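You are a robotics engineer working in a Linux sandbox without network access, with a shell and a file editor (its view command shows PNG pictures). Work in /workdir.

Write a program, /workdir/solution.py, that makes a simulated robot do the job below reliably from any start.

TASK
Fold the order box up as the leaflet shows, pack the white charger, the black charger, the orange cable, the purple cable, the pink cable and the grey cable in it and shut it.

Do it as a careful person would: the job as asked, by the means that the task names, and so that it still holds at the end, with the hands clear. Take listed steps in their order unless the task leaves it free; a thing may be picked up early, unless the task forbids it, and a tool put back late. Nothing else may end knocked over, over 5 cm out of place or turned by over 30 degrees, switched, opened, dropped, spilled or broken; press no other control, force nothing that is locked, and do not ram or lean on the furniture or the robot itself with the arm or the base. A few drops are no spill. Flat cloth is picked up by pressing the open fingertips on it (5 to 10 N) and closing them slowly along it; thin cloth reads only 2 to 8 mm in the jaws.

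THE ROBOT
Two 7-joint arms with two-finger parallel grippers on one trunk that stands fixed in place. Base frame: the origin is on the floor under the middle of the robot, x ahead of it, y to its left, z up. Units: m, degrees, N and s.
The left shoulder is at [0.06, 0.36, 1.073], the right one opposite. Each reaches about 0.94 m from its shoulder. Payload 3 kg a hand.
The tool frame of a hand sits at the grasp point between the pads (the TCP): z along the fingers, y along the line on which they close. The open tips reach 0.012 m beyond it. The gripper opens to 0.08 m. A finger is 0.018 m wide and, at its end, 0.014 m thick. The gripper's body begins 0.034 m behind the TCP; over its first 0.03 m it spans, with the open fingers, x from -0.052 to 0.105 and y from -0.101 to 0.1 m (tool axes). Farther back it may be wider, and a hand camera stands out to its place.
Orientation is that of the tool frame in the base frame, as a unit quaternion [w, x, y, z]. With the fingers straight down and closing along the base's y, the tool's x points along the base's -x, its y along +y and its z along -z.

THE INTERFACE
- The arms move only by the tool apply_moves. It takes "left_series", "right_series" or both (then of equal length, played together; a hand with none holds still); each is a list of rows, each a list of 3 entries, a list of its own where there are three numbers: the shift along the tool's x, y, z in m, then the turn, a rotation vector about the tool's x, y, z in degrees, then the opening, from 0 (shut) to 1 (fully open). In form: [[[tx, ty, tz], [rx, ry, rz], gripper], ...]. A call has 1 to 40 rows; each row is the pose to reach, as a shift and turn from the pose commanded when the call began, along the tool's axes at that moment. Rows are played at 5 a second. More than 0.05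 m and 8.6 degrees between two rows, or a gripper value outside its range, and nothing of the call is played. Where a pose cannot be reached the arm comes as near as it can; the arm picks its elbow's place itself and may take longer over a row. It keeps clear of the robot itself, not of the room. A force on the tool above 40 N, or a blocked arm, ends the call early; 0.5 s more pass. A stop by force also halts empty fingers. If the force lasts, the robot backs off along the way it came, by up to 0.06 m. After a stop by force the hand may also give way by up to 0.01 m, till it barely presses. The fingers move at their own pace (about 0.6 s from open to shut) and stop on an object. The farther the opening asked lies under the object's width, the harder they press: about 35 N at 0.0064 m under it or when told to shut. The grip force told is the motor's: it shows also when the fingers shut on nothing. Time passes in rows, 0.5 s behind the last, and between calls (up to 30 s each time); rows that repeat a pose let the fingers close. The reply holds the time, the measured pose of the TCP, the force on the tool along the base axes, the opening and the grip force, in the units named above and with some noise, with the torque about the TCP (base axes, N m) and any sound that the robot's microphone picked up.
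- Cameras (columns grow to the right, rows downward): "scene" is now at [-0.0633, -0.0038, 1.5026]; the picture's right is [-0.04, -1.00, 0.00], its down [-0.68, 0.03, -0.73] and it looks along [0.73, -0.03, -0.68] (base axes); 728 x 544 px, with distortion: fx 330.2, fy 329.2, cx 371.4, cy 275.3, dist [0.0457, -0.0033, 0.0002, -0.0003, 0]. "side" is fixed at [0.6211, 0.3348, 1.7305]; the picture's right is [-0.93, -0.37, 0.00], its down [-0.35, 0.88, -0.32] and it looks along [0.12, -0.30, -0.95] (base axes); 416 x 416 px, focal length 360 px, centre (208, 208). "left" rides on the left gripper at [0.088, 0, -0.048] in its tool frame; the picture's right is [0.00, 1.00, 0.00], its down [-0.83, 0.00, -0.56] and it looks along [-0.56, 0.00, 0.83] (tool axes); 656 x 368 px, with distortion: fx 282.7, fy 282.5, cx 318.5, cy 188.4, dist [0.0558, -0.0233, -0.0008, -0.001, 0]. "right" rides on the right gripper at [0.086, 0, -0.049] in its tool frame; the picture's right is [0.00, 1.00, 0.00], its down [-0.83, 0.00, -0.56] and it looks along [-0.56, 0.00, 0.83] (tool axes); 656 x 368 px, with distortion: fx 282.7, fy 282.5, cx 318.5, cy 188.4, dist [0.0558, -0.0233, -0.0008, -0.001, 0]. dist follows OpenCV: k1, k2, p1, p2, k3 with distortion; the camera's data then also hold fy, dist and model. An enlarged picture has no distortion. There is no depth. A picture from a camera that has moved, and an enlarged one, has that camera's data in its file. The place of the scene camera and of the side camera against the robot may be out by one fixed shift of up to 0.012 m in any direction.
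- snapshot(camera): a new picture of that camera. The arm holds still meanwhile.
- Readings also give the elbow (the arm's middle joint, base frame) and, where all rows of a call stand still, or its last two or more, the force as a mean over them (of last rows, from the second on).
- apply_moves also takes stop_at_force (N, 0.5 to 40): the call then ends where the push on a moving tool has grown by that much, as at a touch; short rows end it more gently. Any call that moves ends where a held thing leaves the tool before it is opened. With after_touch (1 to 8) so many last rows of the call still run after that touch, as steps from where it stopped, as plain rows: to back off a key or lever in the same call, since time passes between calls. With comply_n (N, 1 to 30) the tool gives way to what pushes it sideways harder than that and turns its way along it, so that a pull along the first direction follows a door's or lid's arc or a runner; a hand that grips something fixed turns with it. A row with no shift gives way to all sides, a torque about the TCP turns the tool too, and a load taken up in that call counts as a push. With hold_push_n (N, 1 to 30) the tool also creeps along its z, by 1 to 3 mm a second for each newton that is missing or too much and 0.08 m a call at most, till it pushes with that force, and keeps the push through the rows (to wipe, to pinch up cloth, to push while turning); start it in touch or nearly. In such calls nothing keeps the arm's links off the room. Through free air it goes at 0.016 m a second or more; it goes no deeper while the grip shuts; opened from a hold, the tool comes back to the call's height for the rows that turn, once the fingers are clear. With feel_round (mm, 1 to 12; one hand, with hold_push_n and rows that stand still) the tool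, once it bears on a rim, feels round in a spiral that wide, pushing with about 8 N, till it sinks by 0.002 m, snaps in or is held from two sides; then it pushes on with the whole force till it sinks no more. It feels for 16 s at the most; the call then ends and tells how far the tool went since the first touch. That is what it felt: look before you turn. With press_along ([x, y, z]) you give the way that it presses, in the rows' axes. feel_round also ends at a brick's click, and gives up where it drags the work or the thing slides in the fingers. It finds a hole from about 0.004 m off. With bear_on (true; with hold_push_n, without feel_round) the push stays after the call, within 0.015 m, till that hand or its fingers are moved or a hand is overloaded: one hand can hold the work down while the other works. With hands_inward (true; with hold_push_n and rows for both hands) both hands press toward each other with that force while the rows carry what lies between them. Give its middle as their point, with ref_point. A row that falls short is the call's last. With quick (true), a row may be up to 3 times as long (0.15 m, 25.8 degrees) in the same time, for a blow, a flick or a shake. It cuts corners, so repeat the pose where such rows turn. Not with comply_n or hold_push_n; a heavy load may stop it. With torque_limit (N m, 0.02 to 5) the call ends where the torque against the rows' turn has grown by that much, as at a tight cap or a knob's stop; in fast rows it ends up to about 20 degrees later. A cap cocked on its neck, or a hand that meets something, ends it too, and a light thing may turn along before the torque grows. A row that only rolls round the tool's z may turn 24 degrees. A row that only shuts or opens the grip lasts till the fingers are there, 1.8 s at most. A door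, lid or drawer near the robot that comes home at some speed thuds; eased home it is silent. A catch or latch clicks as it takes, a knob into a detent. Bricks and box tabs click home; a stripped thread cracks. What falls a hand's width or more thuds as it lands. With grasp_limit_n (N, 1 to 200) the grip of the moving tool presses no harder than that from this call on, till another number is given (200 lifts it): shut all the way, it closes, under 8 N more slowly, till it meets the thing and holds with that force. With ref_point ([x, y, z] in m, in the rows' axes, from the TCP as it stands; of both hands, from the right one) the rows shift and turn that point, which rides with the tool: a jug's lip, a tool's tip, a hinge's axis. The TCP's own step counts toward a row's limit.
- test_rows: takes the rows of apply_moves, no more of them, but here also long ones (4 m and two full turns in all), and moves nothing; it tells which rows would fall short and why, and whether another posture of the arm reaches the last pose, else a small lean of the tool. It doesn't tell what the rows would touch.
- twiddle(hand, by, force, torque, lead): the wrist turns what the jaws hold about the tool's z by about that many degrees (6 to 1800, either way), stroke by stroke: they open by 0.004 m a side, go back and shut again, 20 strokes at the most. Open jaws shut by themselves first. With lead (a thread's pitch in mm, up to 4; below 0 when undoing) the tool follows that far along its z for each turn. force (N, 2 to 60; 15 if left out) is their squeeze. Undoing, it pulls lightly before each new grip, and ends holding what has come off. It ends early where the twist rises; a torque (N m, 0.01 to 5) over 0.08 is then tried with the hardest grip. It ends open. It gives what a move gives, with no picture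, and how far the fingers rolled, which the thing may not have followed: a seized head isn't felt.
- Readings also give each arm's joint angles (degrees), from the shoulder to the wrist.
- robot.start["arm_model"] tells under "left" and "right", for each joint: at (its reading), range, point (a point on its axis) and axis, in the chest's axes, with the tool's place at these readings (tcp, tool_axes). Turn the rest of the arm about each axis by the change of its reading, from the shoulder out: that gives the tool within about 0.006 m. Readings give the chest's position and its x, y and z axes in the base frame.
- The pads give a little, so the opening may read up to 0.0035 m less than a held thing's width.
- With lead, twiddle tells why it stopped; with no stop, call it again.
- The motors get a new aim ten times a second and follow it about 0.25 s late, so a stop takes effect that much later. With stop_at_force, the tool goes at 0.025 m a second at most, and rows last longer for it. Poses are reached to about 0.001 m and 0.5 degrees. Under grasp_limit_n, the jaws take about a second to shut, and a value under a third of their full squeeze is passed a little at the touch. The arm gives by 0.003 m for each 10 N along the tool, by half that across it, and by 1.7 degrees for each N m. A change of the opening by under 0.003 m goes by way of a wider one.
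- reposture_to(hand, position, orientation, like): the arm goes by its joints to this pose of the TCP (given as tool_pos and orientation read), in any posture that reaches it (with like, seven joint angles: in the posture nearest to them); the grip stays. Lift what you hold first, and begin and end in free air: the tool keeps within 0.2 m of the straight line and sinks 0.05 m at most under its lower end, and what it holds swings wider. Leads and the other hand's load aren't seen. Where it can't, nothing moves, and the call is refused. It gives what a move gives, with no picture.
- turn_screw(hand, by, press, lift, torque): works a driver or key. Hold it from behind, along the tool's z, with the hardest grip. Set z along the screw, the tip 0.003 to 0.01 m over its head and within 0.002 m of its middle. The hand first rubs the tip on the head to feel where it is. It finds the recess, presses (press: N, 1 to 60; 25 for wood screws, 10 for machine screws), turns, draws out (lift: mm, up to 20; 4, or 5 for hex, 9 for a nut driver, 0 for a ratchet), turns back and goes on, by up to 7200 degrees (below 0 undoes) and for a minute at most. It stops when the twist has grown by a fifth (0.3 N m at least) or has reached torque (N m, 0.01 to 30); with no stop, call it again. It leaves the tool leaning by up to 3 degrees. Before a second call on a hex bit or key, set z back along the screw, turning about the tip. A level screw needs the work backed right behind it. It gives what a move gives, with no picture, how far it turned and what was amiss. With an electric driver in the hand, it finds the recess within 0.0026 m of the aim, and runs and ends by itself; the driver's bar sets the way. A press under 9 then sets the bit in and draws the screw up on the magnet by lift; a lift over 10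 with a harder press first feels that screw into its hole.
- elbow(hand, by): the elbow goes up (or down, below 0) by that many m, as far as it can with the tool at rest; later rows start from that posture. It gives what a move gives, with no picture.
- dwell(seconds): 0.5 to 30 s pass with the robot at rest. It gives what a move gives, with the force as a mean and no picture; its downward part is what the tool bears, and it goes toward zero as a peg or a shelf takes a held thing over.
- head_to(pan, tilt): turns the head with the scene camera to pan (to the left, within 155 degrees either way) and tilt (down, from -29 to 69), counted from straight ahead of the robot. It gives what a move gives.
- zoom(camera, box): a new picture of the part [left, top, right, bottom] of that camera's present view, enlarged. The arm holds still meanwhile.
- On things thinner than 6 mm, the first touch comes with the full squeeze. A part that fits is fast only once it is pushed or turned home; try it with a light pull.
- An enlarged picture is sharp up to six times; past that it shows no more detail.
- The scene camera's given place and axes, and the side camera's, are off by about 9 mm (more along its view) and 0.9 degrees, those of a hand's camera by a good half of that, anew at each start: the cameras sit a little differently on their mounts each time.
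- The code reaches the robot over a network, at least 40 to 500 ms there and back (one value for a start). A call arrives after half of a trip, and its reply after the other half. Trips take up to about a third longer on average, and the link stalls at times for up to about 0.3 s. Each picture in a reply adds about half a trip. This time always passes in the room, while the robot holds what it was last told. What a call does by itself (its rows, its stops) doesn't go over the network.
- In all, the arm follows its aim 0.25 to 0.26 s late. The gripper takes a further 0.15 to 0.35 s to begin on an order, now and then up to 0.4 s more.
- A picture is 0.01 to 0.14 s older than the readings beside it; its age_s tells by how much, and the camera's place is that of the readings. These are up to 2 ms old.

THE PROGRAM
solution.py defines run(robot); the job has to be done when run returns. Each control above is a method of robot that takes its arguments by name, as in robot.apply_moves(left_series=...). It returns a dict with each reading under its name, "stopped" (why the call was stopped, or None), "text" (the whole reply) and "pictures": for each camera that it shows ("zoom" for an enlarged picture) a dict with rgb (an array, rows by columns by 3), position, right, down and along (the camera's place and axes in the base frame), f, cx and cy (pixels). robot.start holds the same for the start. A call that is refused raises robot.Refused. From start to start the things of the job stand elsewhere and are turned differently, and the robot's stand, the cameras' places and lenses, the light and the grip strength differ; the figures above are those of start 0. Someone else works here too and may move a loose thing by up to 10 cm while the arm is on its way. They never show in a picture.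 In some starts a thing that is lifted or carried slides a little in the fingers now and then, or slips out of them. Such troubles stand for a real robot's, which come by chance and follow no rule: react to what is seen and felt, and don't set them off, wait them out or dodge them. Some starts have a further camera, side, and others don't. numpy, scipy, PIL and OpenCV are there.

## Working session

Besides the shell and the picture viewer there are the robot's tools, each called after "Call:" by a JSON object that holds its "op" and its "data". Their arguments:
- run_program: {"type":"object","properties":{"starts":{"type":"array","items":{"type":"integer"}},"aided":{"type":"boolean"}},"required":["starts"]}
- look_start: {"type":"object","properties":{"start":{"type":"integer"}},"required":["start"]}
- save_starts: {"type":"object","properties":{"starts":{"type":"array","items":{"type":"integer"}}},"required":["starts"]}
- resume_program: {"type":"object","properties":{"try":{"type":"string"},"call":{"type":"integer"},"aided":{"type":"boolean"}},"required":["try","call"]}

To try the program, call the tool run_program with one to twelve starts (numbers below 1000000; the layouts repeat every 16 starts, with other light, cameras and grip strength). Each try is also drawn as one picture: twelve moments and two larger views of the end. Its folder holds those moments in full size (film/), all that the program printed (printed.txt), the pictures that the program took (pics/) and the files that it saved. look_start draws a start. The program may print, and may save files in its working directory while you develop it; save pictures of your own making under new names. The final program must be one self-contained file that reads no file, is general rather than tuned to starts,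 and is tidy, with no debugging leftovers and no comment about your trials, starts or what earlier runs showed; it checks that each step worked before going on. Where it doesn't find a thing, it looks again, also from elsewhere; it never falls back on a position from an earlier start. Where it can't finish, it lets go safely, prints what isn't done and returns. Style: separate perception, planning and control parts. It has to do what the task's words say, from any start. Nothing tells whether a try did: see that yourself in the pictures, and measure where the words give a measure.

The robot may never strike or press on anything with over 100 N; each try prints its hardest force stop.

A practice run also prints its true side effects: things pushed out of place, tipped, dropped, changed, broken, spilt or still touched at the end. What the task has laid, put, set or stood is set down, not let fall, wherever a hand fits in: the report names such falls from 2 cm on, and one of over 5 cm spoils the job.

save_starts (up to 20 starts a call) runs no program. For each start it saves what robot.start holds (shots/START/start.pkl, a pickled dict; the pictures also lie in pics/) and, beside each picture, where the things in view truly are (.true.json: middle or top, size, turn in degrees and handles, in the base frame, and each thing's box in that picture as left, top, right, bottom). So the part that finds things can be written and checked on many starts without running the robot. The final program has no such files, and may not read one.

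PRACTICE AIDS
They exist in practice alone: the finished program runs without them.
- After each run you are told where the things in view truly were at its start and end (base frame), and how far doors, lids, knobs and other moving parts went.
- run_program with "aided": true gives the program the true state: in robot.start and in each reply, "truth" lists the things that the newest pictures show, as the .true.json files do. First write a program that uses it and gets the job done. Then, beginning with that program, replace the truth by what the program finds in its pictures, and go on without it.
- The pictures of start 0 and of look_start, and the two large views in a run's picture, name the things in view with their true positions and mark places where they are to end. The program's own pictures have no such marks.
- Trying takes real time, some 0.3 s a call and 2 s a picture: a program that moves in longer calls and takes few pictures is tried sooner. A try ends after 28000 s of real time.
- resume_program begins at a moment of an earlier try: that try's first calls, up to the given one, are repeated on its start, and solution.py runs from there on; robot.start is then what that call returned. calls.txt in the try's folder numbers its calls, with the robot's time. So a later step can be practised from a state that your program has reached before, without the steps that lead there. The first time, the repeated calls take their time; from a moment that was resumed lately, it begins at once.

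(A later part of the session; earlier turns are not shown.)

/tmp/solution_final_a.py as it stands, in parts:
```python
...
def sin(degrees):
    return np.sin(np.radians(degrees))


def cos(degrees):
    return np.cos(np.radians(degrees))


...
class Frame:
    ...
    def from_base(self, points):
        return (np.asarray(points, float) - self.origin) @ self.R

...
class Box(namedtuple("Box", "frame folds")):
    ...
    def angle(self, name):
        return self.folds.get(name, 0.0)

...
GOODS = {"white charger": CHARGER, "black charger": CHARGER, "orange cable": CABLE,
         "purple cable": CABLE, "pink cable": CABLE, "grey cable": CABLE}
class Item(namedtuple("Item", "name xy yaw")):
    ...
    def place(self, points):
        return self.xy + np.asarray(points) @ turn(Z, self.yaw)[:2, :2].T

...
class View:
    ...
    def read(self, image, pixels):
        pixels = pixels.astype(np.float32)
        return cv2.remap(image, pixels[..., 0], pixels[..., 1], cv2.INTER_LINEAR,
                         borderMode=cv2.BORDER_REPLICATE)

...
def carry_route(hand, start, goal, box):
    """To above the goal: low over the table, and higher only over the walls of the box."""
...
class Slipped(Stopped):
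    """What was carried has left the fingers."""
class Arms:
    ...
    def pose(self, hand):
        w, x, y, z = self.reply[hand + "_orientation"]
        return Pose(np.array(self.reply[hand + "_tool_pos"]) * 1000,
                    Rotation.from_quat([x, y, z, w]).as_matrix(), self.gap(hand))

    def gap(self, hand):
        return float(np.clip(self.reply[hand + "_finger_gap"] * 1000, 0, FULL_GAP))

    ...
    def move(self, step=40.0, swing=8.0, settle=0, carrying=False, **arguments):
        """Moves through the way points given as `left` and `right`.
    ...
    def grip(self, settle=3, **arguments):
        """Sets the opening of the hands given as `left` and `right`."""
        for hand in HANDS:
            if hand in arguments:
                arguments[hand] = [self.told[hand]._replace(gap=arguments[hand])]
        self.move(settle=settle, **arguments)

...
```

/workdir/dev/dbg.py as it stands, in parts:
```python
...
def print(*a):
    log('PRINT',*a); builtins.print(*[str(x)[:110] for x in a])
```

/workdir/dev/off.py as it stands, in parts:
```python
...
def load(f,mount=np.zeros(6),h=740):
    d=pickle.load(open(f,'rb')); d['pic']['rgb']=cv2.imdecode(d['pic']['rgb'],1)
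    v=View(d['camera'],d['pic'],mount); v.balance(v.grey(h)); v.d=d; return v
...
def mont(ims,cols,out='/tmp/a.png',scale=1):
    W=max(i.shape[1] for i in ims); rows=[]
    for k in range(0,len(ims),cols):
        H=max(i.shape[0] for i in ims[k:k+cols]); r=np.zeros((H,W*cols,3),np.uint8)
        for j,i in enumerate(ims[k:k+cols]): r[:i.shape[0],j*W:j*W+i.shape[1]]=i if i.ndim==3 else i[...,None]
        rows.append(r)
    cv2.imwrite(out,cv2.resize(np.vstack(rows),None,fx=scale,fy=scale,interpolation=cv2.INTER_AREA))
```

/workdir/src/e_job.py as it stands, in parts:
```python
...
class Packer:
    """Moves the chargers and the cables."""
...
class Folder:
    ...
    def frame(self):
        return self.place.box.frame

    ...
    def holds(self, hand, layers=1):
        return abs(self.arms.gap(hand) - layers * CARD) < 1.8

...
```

View /tmp/a.png

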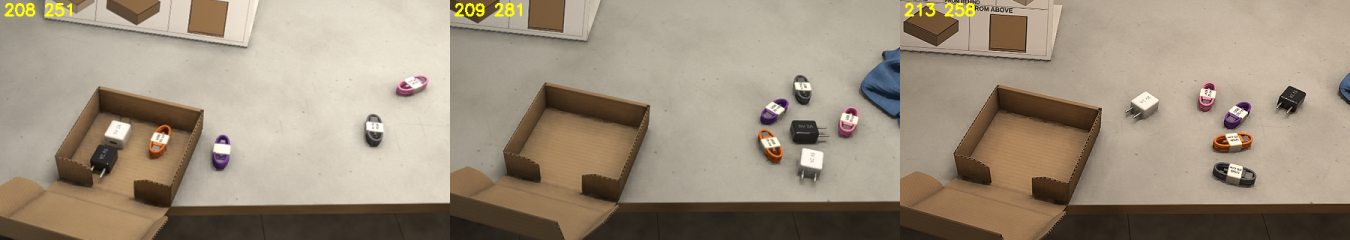

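```bash
cd /workdir && cat > dev/xdrop.py <<'E'
_bring=Packer.bring
DROP={}
def bring(self,hand,pose):
    box=self.place.box
    if 'rng' not in DROP:
        DROP['rng']=rng=np.random.default_rng(int(abs(self.eyes.mounts['scene'][0])*1e4))
        DROP['names']=set(rng.choice(list(GOODS),2,replace=False))
    name=self.held.item.name
    if box.angle('front')>80 and box.holds(pose.p[:2]) and name in DROP['names']:
        DROP['names'].discard(name)
        path=carry_route(hand,self.arms.told[hand],pose,box)
        over=[i for i,p in enumerate(path[:-1]) if abs(box.frame.from_base(p.p)[:2]).max()<100]
        i=int(DROP['rng'].choice(over))
        self.arms.move(carrying=True,step=28,**{hand:path[:i+1]})
        self.arms.grip(**{hand:self.arms.gap(hand)+10}); self.arms.grip(**{hand:0})
        raise Slipped(f'TEST drop at {box.frame.from_base(path[i].p).round()}')
    return _bring(self,hand,pose)
Packer.bring=bring
E
dev/mk x=xdrop
```

```text
(no output)
```

Call:
{"op": "run_program", "data": {"starts": [216,217,218,219,220,221], "aided": true}}

```text
start 216: the program ran to its end; ended at 1095 s after 388 calls; force stops 0; side effects: white charger was let fall 4 cm into its place; picture: runs/068_start216/film.png
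truly, at the start (base frame, m): order box middle [0.739, 0.256, 0.741], turned 6.0 degrees; white charger middle [0.845, -0.028, 0.752], turned -156.0 degrees; order box inside top [0.738, 0.258, 0.743], turned 6.0 degrees; black charger middle [0.852, -0.122, 0.752], turned 28.0 degrees; orange cable middle [0.593, 0.049, 0.749], turned -165.0 degrees; purple cable middle [0.633, -0.176, 0.749], turned -63.0 degrees; pink cable middle [0.649, -0.044, 0.749], turned 163.0 degrees; grey cable middle [0.745, -0.242, 0.749], turned 165.0 degrees; order box left side middle [0.623, 0.243, 0.741], turned to 0.0 degrees (shut 90.0, open 0.0); order box left front ear middle [0.635, 0.132, 0.741], turned to -0.0 degrees (shut 90.0, open 0.0); order box left back ear middle [0.611, 0.354, 0.741], turned to 0.0 degrees (shut 90.0, open 0.0); order box front wall middle [0.751, 0.145, 0.741], turned to -0.0 degrees (shut 90.0, open 0.0); order box wall top middle [0.754, 0.117, 0.741], turned to -0.0 degrees (shut 90.0, open 0.0); order box inner wall middle [0.757, 0.089, 0.741], turned to -0.0 degrees (shut 90.0, open 0.0); order box back wall middle [0.726, 0.367, 0.741], turned to -0.0 degrees (shut 90.0, open 0.0); order box left lid wing middle [0.608, 0.465, 0.741], turned to 0.0 degrees (shut 90.0, open 0.0)
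truly, at the end (base frame, m): order box middle [0.642, 0.05, 0.741], turned 71.0 degrees; white charger middle [0.691, -0.109, 0.757], turned -153.0 degrees; order box inside top [0.641, 0.05, 0.743], turned 71.0 degrees; black charger middle [0.802, -0.319, 0.752], turned 13.0 degrees; orange cable middle [0.586, -0.307, 0.749], turned 113.0 degrees; purple cable middle [0.629, -0.273, 0.749], turned -48.0 degrees; pink cable middle [0.698, -0.285, 0.749], turned 117.0 degrees; grey cable middle [0.769, -0.261, 0.749], turned 163.0 degrees
truly, parts that move: order box left side turns from 90 (shut) to 0 (open) degrees: 0 at the start, -0.1 to 88.8 on the way, 88.7 at the end; order box left front ear turns from 90 (shut) to 0 (open) degrees: -0 at the start, -0.6 to 134.2 on the way, 89.6 at the end; order box left back ear turns from 90 (shut) to 0 (open) degrees: 0 at the start, -0.6 to 131.3 on the way, 88.7 at the end; order box front wall turns from 90 (shut) to 0 (open) degrees: -0 at the start, -0.2 to 90 on the way, 89.6 at the end; order box wall top turns from 90 (shut) to 0 (open) degrees: -0 at the start, -0.2 to 80.5 on the way, 77.5 at the end; order box inner wall turns from 90 (shut) to 0 (open) degrees: -0 at the start, -0 to 110.8 on the way, 101.5 at the end; order box back wall turns from 90 (shut) to 0 (open) degrees: -0 at the start, -0.6 to 28.2 on the way, 28.1 at the end; order box left lid wing turns from 90 (shut) to 0 (open) degrees: 0 at the start, -0.2 to 50.7 on the way, 50.7 at the end
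Trouble while trying to pack the white charger: TEST drop at [-94. -96.  82.].
Trouble while trying to pack the white charger: the white charger is not to be seen.
Trouble while trying to pack the white charger: the white charger is not to be seen.
Trouble while trying to pack the white charger: the white charger is not to be seen.
Trouble while trying to pack the white charger: the white charger is not to be seen.
Trouble while trying to pack the white charger: the white charger is not to be seen.
Trouble while trying to pack the white charger: the white charger is not to be seen.
Trouble while trying to pack the white charger: the white charger is not to be seen.
Not done: pack the white charger; pack the black charger; pack the orange cable; pack the purple cable; pack t

start 217: the program ran to its end; ended at 878 s after 364 calls; force stops 0; side effects: ob lead0 was dropped, not set down; orange cable was let fall 6 cm into its place; picture: runs/068_start217/film.png
truly, at the start (base frame, m): order box middle [0.695, 0.227, 0.741], turned -22.0 degrees; white charger middle [0.816, -0.101, 0.752], turned -56.0 degrees; order box inside top [0.696, 0.228, 0.743], turned -22.0 degrees; black charger middle [0.613, -0.188, 0.752], turned 154.0 degrees; orange cable middle [0.852, 0.0, 0.749], turned 84.0 degrees; purple cable middle [0.648, -0.05, 0.749], turned 171.0 degrees; pink cable middle [0.841, -0.229, 0.749], turned 25.0 degrees; grey cable middle [0.561, 0.004, 0.749], turned 110.0 degrees; order box left side middle [0.587, 0.27, 0.741], turned to 0.0 degrees (shut 90.0, open 0.0); order box left back ear middle [0.628, 0.373, 0.741], turned to 0.0 degrees (shut 90.0, open 0.0); order box left front ear middle [0.545, 0.165, 0.741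], turned to -0.0 degrees (shut 90.0, open 0.0); order box back wall middle [0.736, 0.331, 0.741], turned to -0.0 degrees (shut 90.0, open 0.0); order box front wall middle [0.654, 0.123, 0.741], turned to -0.0 degrees (shut 90.0, open 0.0); order box wall top middle [0.643, 0.096, 0.741], turned to -0.0 degrees (shut 90.0, open 0.0); order box inner wall middle [0.633, 0.07, 0.741], turned to -0.0 degrees (shut 90.0, open 0.0); order box right side middle [0.803, 0.184, 0.741], turned to 0.0 degrees (shut 90.0, open 0.0)
truly, at the end (base frame, m): order box middle [0.691, 0.036, 0.741], turned 71.0 degrees; white charger middle [0.745, 0.081, 0.755], turned -16.0 degrees; black charger middle [0.674, 0.103, 0.755], turned -17.0 degrees; orange cable middle [0.707, -0.032, 0.752], turned -21.0 degrees; purple cable middle [0.632, -0.008, 0.752], turned 160.0 degrees; pink cable middle [0.724, 0.023, 0.752], turned -19.0 degrees; grey cable middle [0.653, 0.046, 0.752], turned -19.0 degrees
truly, parts that move: order box left side turns from 90 (shut) to 0 (open) degrees: 0 at the start, -0.1 to 89.3 on the way, 89.3 at the end; order box left back ear turns from 90 (shut) to 0 (open) degrees: 0 at the start, -1.3 to 133.9 on the way, 89.9 at the end; order box left front ear turns from 90 (shut) to 0 (open) degrees: -0 at the start, -1.3 to 134.2 on the way, 89.6 at the end; order box back wall turns from 90 (shut) to 0 (open) degrees: -0 at the start, -0.9 to 90.5 on the way, 90.4 at the end; order box front wall turns from 90 (shut) to 0 (open) degrees: -0 at the start, -0 to 90.8 on the way, 89.6 at the end; order box wall top turns from 90 (shut) to 0 (open) degrees: -0 at the start, -0.2 to 80.2 on the way, 76.9 at the end; order box inner wall turns from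 90 (shut) to 0 (open) degrees: -0 at the start, -0 to 115.5 on the way, 102 at the end; order box right side turns from 90 (shut) to 0 (open) degrees: 0 at the start, 0 to 89.3 on the way, 89.3 at the end
Trouble while trying to pack the black charger: TEST drop at [-4. 22. 82.].
Trouble while trying to pack the orange cable: TEST drop at [-76. -36.  82.].
Trouble while trying to pack the pink cable: stopped in row 15 (right hand): the held thing left the tool; the
The box is folded, packed and shut.

start 218: the program ran to its end; ended at 931 s after 379 calls; force stops 0; side effects: ob lead3 was dropped, not set down; grey cable was let fall 5 cm into its place; picture: runs/068_start218/film.png
truly, at the start (base frame, m): order box middle [0.681, -0.045, 0.741], turned 0.0 degrees; white charger middle [0.688, -0.299, 0.752], turned 118.0 degrees; order box inside top [0.681, -0.043, 0.743], turned 0.0 degrees; black charger middle [0.863, -0.127, 0.752], turned -135.0 degrees; orange cable middle [0.602, -0.295, 0.749], turned -178.0 degrees; purple cable middle [0.838, -0.322, 0.749], turned 174.0 degrees; pink cable middle [0.866, -0.239, 0.749], turned -148.0 degrees; grey cable middle [0.668, -0.451, 0.749], turned 83.0 degrees; order box left back ear middle [0.564, 0.066, 0.741], turned to 0.0 degrees (shut 90.0, open 0.0); order box left side middle [0.564, -0.045, 0.741], turned to 0.0 degrees (shut 90.0, open 0.0); order box left lid wing middle [0.573, 0.176, 0.741], turned to 0.0 degrees (shut 90.0, open 0.0); order box left front ear middle [0.565, -0.158, 0.741], turned to -0.0 degrees (shut 90.0, open 0.0); order box back wall middle [0.68, 0.067, 0.741], turned to -0.0 degrees (shut 90.0, open 0.0); order box inner wall middle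 [0.682, -0.213, 0.741], turned to -0.0 degrees (shut 90.0, open 0.0); order box lid middle [0.68, 0.173, 0.741], turned to 0.0 degrees (shut 90.0, open 0.0); order box wall top middle [0.682, -0.185, 0.741], turned to -0.0 degrees (shut 90.0, open 0.0)
truly, at the end (base frame, m): order box middle [0.739, -0.025, 0.741], turned 67.0 degrees; white charger middle [0.783, -0.008, 0.755], turned 157.0 degrees; order box inside top [0.738, -0.024, 0.743], turned 67.0 degrees; black charger middle [0.727, 0.045, 0.755], turned 155.0 degrees; orange cable middle [0.75, -0.111, 0.752], turned 155.0 degrees; purple cable middle [0.674, -0.062, 0.752], turned 154.0 degrees; pink cable middle [0.764, -0.061, 0.752], turned 158.0 degrees; grey cable middle [0.7, -0.012, 0.752], turned -25.0 degrees
truly, parts that move: order box left back ear turns from 90 (shut) to 0 (open) degrees: 0 at the start, -2 to 135.9 on the way, 89.7 at the end; order box left side turns from 90 (shut) to 0 (open) degrees: 0 at the start, -0.2 to 90.2 on the way, 89.2 at the end; order box left lid wing turns from 90 (shut) to 0 (open) degrees: 0 at the start, 0 to 108.5 on the way, 87.7 at the end; order box left front ear turns from 90 (shut) to 0 (open) degrees: -0 at the start, -2 to 132.3 on the way, 89.6 at the end; order box back wall turns from 90 (shut) to 0 (open) degrees: -0 at the start, -0.7 to 90.5 on the way, 90.2 at the end; order box inner wall turns from 90 (shut) to 0 (open) degrees: -0 at the start, -0 to 109.4 on the way, 101.3 at the end; order box lid turns from 90 (shut) to 0 (open) degrees: 0 at the start, 0 to 84 on the way, 83.6 at the end; order box wall top turns from 90 (shut) to 0 (open) degrees: -0 at the start, -0.2 to 80.9 on the way, 77.7 at the end
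Trouble while trying to pack the white charger: stopped in row 9 (right hand): the held thing left the tool; t
Trouble while trying to pack the orange cable: TEST drop at [-75. -37.  82.].
Trouble while trying to pack the grey cable: TEST drop at [-3. 42. 82.].
Not done yet: tuck in the flap.
Not done yet: tuck in the flap.
The box is folded, packed and shut.

start 219: the program ran to its end; ended at 755 s after 327 calls; force stops 0; side effects: ob lead0 was dropped, not set down; orange cable was let fall 6 cm into its place; picture: runs/068_start219/film.png
truly, at the start (base frame, m): order box middle [0.707, 0.194, 0.741], turned 10.0 degrees; white charger middle [0.827, -0.046, 0.752], turned -102.0 degrees; order box inside top [0.707, 0.195, 0.743], turned 10.0 degrees; black charger middle [0.751, -0.24, 0.752], turned -174.0 degrees; orange cable middle [0.655, -0.274, 0.749], turned -1.0 degrees; purple cable middle [0.663, -0.134, 0.749], turned 25.0 degrees; pink cable middle [0.739, -0.051, 0.749], turned -28.0 degrees; grey cable middle [0.807, -0.14, 0.749], turned 133.0 degrees; order box left side middle [0.592, 0.173, 0.741], turned to 0.0 degrees (shut 90.0, open 0.0); order box left back ear middle [0.572, 0.282, 0.741], turned to 0.0 degrees (shut 90.0, open 0.0); order box left front ear middle [0.613, 0.062, 0.741], turned to -0.0 degrees (shut 90.0, open 0.0); order box back wall middle [0.687, 0.304, 0.741], turned to -0.0 degrees (shut 90.0, open 0.0); order box left lid wing middle [0.562, 0.393, 0.741], turned to 0.0 degrees (shut 90.0, open 0.0); order box front wall middle [0.727, 0.084, 0.741], turned to -0.0 degrees (shut 90.0, open 0.0); order box lid middle [0.668, 0.408, 0.741], turned to 0.0 degrees (shut 90.0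, open 0.0); order box wall top middle [0.732, 0.056, 0.741], turned to -0.0 degrees (shut 90.0, open 0.0)
truly, at the end (base frame, m): order box middle [0.684, 0.034, 0.741], turned 70.0 degrees; white charger middle [0.731, 0.074, 0.755], turned 161.0 degrees; order box inside top [0.682, 0.035, 0.743], turned 70.0 degrees; black charger middle [0.664, 0.105, 0.755], turned 160.0 degrees; orange cable middle [0.7, -0.041, 0.752], turned -20.0 degrees; purple cable middle [0.626, -0.008, 0.752], turned -20.0 degrees; pink cable middle [0.714, 0.016, 0.752], turned -19.0 degrees; grey cable middle [0.643, 0.046, 0.752], turned 160.0 degrees
truly, parts that move: order box left side turns from 90 (shut) to 0 (open) degrees: 0 at the start, -0.1 to 89.3 on the way, 89.3 at the end; order box left back ear turns from 90 (shut) to 0 (open) degrees: 0 at the start, -1.5 to 133.2 on the way, 89.8 at the end; order box left front ear turns from 90 (shut) to 0 (open) degrees: -0 at the start, -1.5 to 133.4 on the way, 89.6 at the end; order box back wall turns from 90 (shut) to 0 (open) degrees: -0 at the start, -0.7 to 90.5 on the way, 90.3 at the end; order box left lid wing turns from 90 (shut) to 0 (open) degrees: 0 at the start, 0 to 101.6 on the way, 87.8 at the end; order box front wall turns from 90 (shut) to 0 (open) degrees: -0 at the start, -0.1 to 90.1 on the way, 89.6 at the end; order box lid turns from 90 (shut) to 0 (open) degrees: 0 at the start, 0 to 91.2 on the way, 91.2 at the end; order box wall top turns from 90 (shut) to 0 (open) degrees: -0 at the start, -0.2 to 80.4 on the way, 77.2 at the end
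Trouble while trying to pack the white charger: TEST drop at [-25. -46.  82.].
Trouble while trying to pack the orange cable: TEST drop at [-56. -38.  82.].
The box is folded, packed and shut.

start 220: the program ran to its end; ended at 914 s after 357 calls; force stops 0; side effects: ob charger1 was dropped, not set down; black charger was let fall 6 cm into its place; picture: runs/068_start220/film.png
truly, at the start (base frame, m): order box middle [0.716, 0.138, 0.741], turned -11.0 degrees; white charger middle [0.743, -0.122, 0.752], turned 16.0 degrees; order box inside top [0.716, 0.139, 0.743], turned -11.0 degrees; black charger middle [0.644, -0.263, 0.752], turned 28.0 degrees; orange cable middle [0.723, -0.342, 0.749], turned -127.0 degrees; purple cable middle [0.923, -0.193, 0.749], turned -92.0 degrees; pink cable middle [0.848, -0.086, 0.749], turned -160.0 degrees; grey cable middle [0.65, -0.171, 0.749], turned -129.0 degrees; order box left front ear middle [0.58, 0.048, 0.741], turned to -0.0 degrees (shut 90.0, open 0.0); order box left side middle [0.601, 0.159, 0.741], turned to 0.0 degrees (shut 90.0, open 0.0); order box front wall middle [0.695, 0.028, 0.741], turned to -0.0 degrees (shut 90.0, open 0.0); order box wall top middle [0.69, 0.0, 0.741], turned to -0.0 degrees (shut 90.0, open 0.0); order box inner wall middle [0.685, -0.028, 0.741], turned to -0.0 degrees (shut 90.0, open 0.0); order box left back ear middle [0.621, 0.268, 0.741], turned to 0.0 degrees (shut 90.0, open 0.0); order box back wall middle [0.736, 0.247, 0.741], turned to -0.0 degrees (shut 90.0, open 0.0); order box right front ear middle [0.81, 0.006, 0.741], turned to -0.0 degrees (shut 90.0, open 0.0)
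truly, at the end (base frame, m): order box middle [0.64, 0.05, 0.741], turned 70.0 degrees; white charger middle [0.684, 0.072, 0.755], turned -20.0 degrees; order box inside top [0.638, 0.05, 0.743], turned 70.0 degrees; black charger middle [0.622, -0.008, 0.755], turned -5.0 degrees; orange cable middle [0.716, -0.347, 0.749], turned -127.0 degrees; purple cable middle [0.794, -0.415, 0.749], turned -157.0 degrees; pink cable middle [0.793, -0.356, 0.749], turned -154.0 degrees; grey cable middle [0.725, -0.272, 0.749], turned -139.0 degrees
truly, parts that move: order box left front ear turns from 90 (shut) to 0 (open) degrees: -0 at the start, -4.6 to 132.5 on the way, 89.6 at the end; order box left side turns from 90 (shut) to 0 (open) degrees: 0 at the start, -0.1 to 88.8 on the way, 88.7 at the end; order box front wall turns from 90 (shut) to 0 (open) degrees: -0 at the start, -0.1 to 90 on the way, 89.6 at the end; order box wall top turns from 90 (shut) to 0 (open) degrees: -0 at the start, -0.2 to 80.1 on the way, 77.6 at the end; order box inner wall turns from 90 (shut) to 0 (open) degrees: -0 at the start, -0 to 110.3 on the way, 101.4 at the end; order box left back ear turns from 90 (shut) to 0 (open) degrees: 0 at the start, -4.6 to 131.7 on the way, 88.7 at the end; order box back wall turns from 90 (shut) to 0 (open) degrees: -0 at the start, -0.8 to 29.7 on the way, 29.2 at the end; order box right front ear turns from 90 (shut) to 0 (open) degrees: -0 at the start, -5.5 to 120.9 on the way, 89.6 at the end
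Trouble while trying to pack the black charger: TEST drop at [-66.   5.  82.].
Trouble while trying to pack the orange cable: there is no room for the orange cable.
Trouble while trying to pack the orange cable: there is no room for the orange cable.
Trouble while trying to pack the orange cable: there is no room for the orange cable.
Trouble while trying to pack the orange cable: there is no room for the orange cable.
Trouble while trying to pack the orange cable: there is no room for the orange cable.
Trouble while trying to pack the orange cable: there is no room for the orange cable.
Trouble while trying to pack the orange cable: there is no room for the orange cable.
Trouble while trying to pack the orange cable: there is no room for the orange cable.
Not done: pack the orange cable; pack the purple cable; pack the pink cable; pack the grey cable; swing the li

start 221: the program ran to its end; ended at 760 s after 336 calls; force stops 0; side effects: ob lead1 was dropped, not set down; purple cable was let fall 6 cm into its place; picture: runs/068_start221/film.png
truly, at the start (base frame, m): order box middle [0.679, 0.165, 0.741], turned 25.0 degrees; white charger middle [0.825, -0.024, 0.752], turned 155.0 degrees; order box inside top [0.678, 0.167, 0.743], turned 25.0 degrees; black charger middle [0.883, -0.102, 0.752], turned -139.0 degrees; orange cable middle [0.657, -0.086, 0.749], turned 162.0 degrees; purple cable middle [0.673, -0.197, 0.749], turned -159.0 degrees; pink cable middle [0.586, -0.206, 0.749], turned 110.0 degrees; grey cable middle [0.796, -0.274, 0.749], turned -61.0 degrees; order box left back ear middle [0.526, 0.217, 0.741], turned to 0.0 degrees (shut 90.0, open 0.0); order box left lid wing middle [0.489, 0.321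, 0.741], turned to 0.0 degrees (shut 90.0, open 0.0); order box left side middle [0.573, 0.116, 0.741], turned to 0.0 degrees (shut 90.0, open 0.0); order box back wall middle [0.631, 0.267, 0.741], turned to -0.0 degrees (shut 90.0, open 0.0); order box lid middle [0.586, 0.363, 0.741], turned to -0.0 degrees (shut 90.0, open 0.0); order box left front ear middle [0.621, 0.014, 0.741], turned to -0.0 degrees (shut 90.0, open 0.0); order box lid flap middle [0.543, 0.456, 0.741], turned to 0.0 degrees (shut 90.0, open 0.0); order box right back ear middle [0.737, 0.315, 0.741], turned to 0.0 degrees (shut 90.0, open 0.0)
truly, at the end (base frame, m): order box middle [0.683, 0.032, 0.741], turned 70.0 degrees; white charger middle [0.734, 0.077, 0.755], turned 160.0 degrees; order box inside top [0.681, 0.033, 0.743], turned 70.0 degrees; black charger middle [0.654, 0.079, 0.755], turned 161.0 degrees; orange cable middle [0.698, -0.036, 0.752], turned 144.0 degrees; purple cable middle [0.648, -0.031, 0.756], turned 148.0 degrees; pink cable middle [0.717, 0.019, 0.752], turned 161.0 degrees; grey cable middle [0.637, 0.026, 0.752], turned -20.0 degrees
truly, parts that move: order box left back ear turns from 90 (shut) to 0 (open) degrees: 0 at the start, -2.7 to 133.1 on the way, 89.9 at the end; order box left lid wing turns from 90 (shut) to 0 (open) degrees: 0 at the start, -0.7 to 105.1 on the way, 87.9 at the end; order box left side turns from 90 (shut) to 0 (open) degrees: 0 at the start, -0.2 to 89.4 on the way, 89.4 at the end; order box back wall turns from 90 (shut) to 0 (open) degrees: -0 at the start, -0.6 to 90.5 on the way, 90.4 at the end; order box lid turns from 90 (shut) to 0 (open) degrees: -0 at the start, -0 to 92 on the way, 92 at the end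; order box left front ear turns from 90 (shut) to 0 (open) degrees: -0 at the start, -2.7 to 131.4 on the way, 89.6 at the end; order box lid flap turns from 90 (shut) to 0 (open) degrees: 0 at the start, -0.3 to 109.7 on the way, 96.5 at the end; order box right back ear turns from 90 (shut) to 0 (open) degrees: 0 at the start, -2.8 to 131.6 on the way, 89.9 at the end
Trouble while trying to make room: the purple cable is not in the fingers.
Trouble while trying to pack the orange cable: TEST drop at [-38. -32.  82.].
Trouble while trying to pack the purple cable: TEST drop at [-79.   4.  82.].
The box is folded, packed and shut.
```

```bash
cd /workdir; for s in 216 220 218; do echo "--- $s"; python3 - $s <<'E'
import re,sys
L=open(f'/workdir/runs/068_start{sys.argv[1]}/log.txt').read().split('\n')
i0=[i for i,l in enumerate(L) if l.startswith('== pack the white')][0]
last=None;n=0;li=i0
for i in range(i0,len(L)):
    m=re.search(r' B(\d+),(-?\d+),(-?\d+)',L[i])
    if m:
        p=tuple(map(int,m.groups()))
        if last and max(abs(a-b) for a,b in zip(p,last))>3 and n<3:
            n+=1
            for l in L[max(li,i-3):i+1]: print(re.sub(r' [A-Z]{2,3}=\d+','',l)[:150])
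            print()
        last=p;li=i
E
done
```

```text
--- 216
--- 220
--- 218
221 t567 pick:1668 B638,49,72 tilt3 | r:-77,-39,78 F0,0,-2 g29.2
222 t568 bring:1675 B649,86,71 tilt3 | r:-77,-40,82 F0,1,-1 g29.2

295 t753 drag:1856 B649,88,71 | r:-43,-84,33 F0,0,0 g9.2
296 t756 drag:1859 B642,45,70 | r:-44,-83,34 F0,0,0 g9.2

307 t776 swing_lid:2031 B642,43,69 tilt1 | l:97,226,106 F8,1,-1 g0.0 r:-101,219,104 F-8,-1,1 g0.2
308 t785 swing_lid:2033 B680,29,70 | l:104,-18,108 F8,0,0 g0.0 r:-96,-21,105 F-7,-1,0 g0.2
```

```bash
cd /workdir && grep -E "ITEMS|PRINT" runs/068_start216/log.txt | sed -n '/TEST/,$p' | uniq -c | head -12 | cut -c1-140; grep -h "left the tool" runs/0[4-6]*/printed.txt | grep -E "pack|make room" | wc -l
```

```text
      1 PRINT Trouble while trying to pack the white charger: TEST drop at [-94. -96.  82.].
      1     ITEMS s  whi:MISS bla:0.82[1. 1.]0 ora:0.79[2. 1.]1 pur:0.84[1. 1.]-1 pin:0.78[2. 1.]1 gre:0.84[1. 1.]0
      1     ITEMS sC  whi:MISS
      1     ITEMS rC  whi:MISS
      1     ITEMS r  whi:MISS
      1     ITEMS rC  whi:MISS
      1     ITEMS r  whi:MISS
      1     ITEMS rC  whi:MISS
      1     ITEMS r  whi:MISS
      1     ITEMS rC  whi:MISS
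      1     ITEMS r  whi:MISS
      1     ITEMS rC  whi:MISS
11
```

```bash
cd /workdir && python3 - <<'E'
import re,glob,pickle,numpy as np
for f in sorted(glob.glob('runs/*/log.txt')):
    L=open(f).read().split('\n')
    for i,l in enumerate(L):
        if '!!' in l and 'left the tool' in l and re.search(r' (pick|bring|carry|put|lift)',L[i-1]):
            c=int(L[i-1].split()[0]); pr=[x for x in L[i:i+4] if x.startswith('PRINT')]
            land=''
            vs=[v for v in sorted(glob.glob(f[:-7]+'v*.pkl'))]
            a=[v for v in vs if int(re.search(r'/v(\d+)',v).group(1))<c][-1:]; b=[v for v in vs if int(re.search(r'/v(\d+)',v).group(1))>c][1:2]
            if a and b:
                ta,tb=(pickle.load(open(v[0],'rb'))['truth'] for v in (a,b)); B=tb['order box']; y=np.radians(B['yaw']); R=np.array([[np.cos(y),np.sin(y)],[-np.sin(y),np.cos(y)]])
                n=max((k for k in ta if 'cable' in k or 'charger' in k),key=lambda k:np.linalg.norm(np.subtract(ta[k]['centre'],tb[k]['centre'])))
                land=f"{n} from {(R@(np.subtract(ta[n]['centre'],B['centre'])[:2])*1000).round()} to {(R@(np.subtract(tb[n]['centre'],B['centre'])[:2])*1000).round()} tilt {tb[n].get('tilt')}"
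            print(f[5:-8],L[i-1].split()[2],re.search(r'row \d+',l).group(),L[i-1].split('|')[1][:18],land)
E
```

```text
057_start22 put_aside:1469 row 3  r:-135,-227,51 F1 pink cable from [-122. -213.] to [-122. -212.] tilt 0
059_start31 bring:1589 row 20  r:-69,-8,81 F1,1, grey cable from [-332. -206.] to [-134.  -56.] tilt 0
065_start106 bring:1674 row 18  r:-36,-64,82 F1,1 pink cable from [-246. -253.] to [-109. -137.] tilt 0
065_start108 bring:1674 row 20  r:-55,-42,83 F1,1 orange cable from [-344. -203.] to [-129.  -83.] tilt 0
065_start110 bring:1674 row 23  r:-85,-33,82 F1,0 grey cable from [-353. -291.] to [-146.  -85.] tilt 0
068_start217 bring:1675 row 15  r:-119,-111,82 F2 pink cable from [-321. -242.] to [-190. -157.] tilt 0
068_start218 bring:1675 row 9  r:-203,-122,52 F0 white charger from [-313. -156.] to [-261. -134.] tilt 0
```

```bash
cd /workdir && for r in runs/065_* runs/068_* runs/059_*; do grep "FIT s " $r/log.txt | tail -1 | grep -o "LID:.*"; done | tr '\n' ' '; echo; grep "FIT s " runs/068_start218/log.txt | tail -3; ls runs/068_start216/v*.pkl | sed -n '34,42p' | xargs -n1 basename | tr '\n' ' '; grep -n "TEST" -B1 runs/068_start216/log.txt | cut -c1-60; cat dev/vf.py | head -20
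```

```text
LID:90/92 LID:90/92 LID:90/92 LID:90/92 LID:90/92 LID:90/91 LID:90/92 LID:90/91 LID:90/91 LID:84/84 LID:90/91 LID:90/92 LID:90/92 LID:90/91 LID:90/91 LID:90/92 LID:90/92 LID:90/91 LID:90/91 LID:90/92 
    FIT s q0.60 [699.3   6.1 740.1] 67.9 err [-0.1 13.7] -0.1 LID:84/84
    FIT s q0.58 [726.1 -19.4 740.1] 66.9 err [ 0.  14.1] -0.1 
    FIT s q0.59 [726.6 -19.6 740.1] 66.9 err [ 0.1 13.5] -0.1 LID:84/84
v180_scene.pkl v191_scene.pkl v193_right.pkl v203_scene.pkl v204_scene.pkl v206_right.pkl v207_scene.pkl v209_right.pkl v211_right.pkl 245-200 t550 bring:2263 B642,50,71 LS=89 RS=89 LFE=90 RFE=90
246:PRINT Trouble while trying to pack the white charger: TE
# vf.py START cols scale N... : draws the logged fits ending at those call numbers
exec(open('/workdir/dev/off.py').read())
def rundir(s): return sorted(glob.glob(f'/workdir/runs/*_start{s}'))[-1] if '_' not in str(s) else '/workdir/runs/'+s
def fitviews(run,n):
    c=pickle.load(open(run+'/cal.pk','rb')); V=[]
    k=n
    while glob.glob(f'{run}/v{k:03d}_*') and (k==n or not glob.glob(f'{run}/fit{k:03d}*')):
        f=glob.glob(f'{run}/v{k:03d}_*')[0]; V.insert(0,load(f,c[f.split('_')[-1][:-4]],c['height'])); k-=1
    d=pickle.load(open(f'{run}/fit{n:03d}.pk','rb'))
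    return V,Box(Frame(*d['o'],d['yaw']),d['folds']),Box(Frame(*d['prior'][0],d['prior'][1]),d['prior'][2])
if __name__=='__main__' and len(sys.argv)>4:
    ims=[]
    for n in sys.argv[4:]:
        V,b,_=fitviews(rundir(sys.argv[1]),int(n))
        for v in V:
            im=draw(v,b); im=cv2.resize(im,None,fx=368/im.shape[0],fy=368/im.shape[0],interpolation=cv2.INTER_AREA); cv2.putText(im,f'{n} {v.camera}',(3,20),0,0.7,(0,255,255),2); ims.append(im)
    mont(ims,int(sys.argv[2]),scale=float(sys.argv[3]))
```

```bash
cd /workdir && cat > /tmp/t2.py <<'E'
exec(open('/workdir/dev/off.py').read())
R='/workdir/runs/068_start'
g=lambda f: load(f).rgb.astype(np.uint8)[:,:,::-1]
a=cv2.resize(g(R+'216/v204_scene.pkl')[170:390,50:400],None,fx=1.3,fy=1.3)
b=cv2.resize(g(sorted(glob.glob(R+'218/v*_scene.pkl'))[-1]),None,fx=.53,fy=.53,interpolation=cv2.INTER_AREA)
L=[f for f in sorted(glob.glob(R+'220/v*_right.pkl')) if 'look_into' in str(pickle.load(open(f,'rb'))['where'])]
c=g(L[-1])[0:286,150:500]
mont([a,b,c],3)
E
python3 /tmp/t2.py
```

```text
(no output)
```

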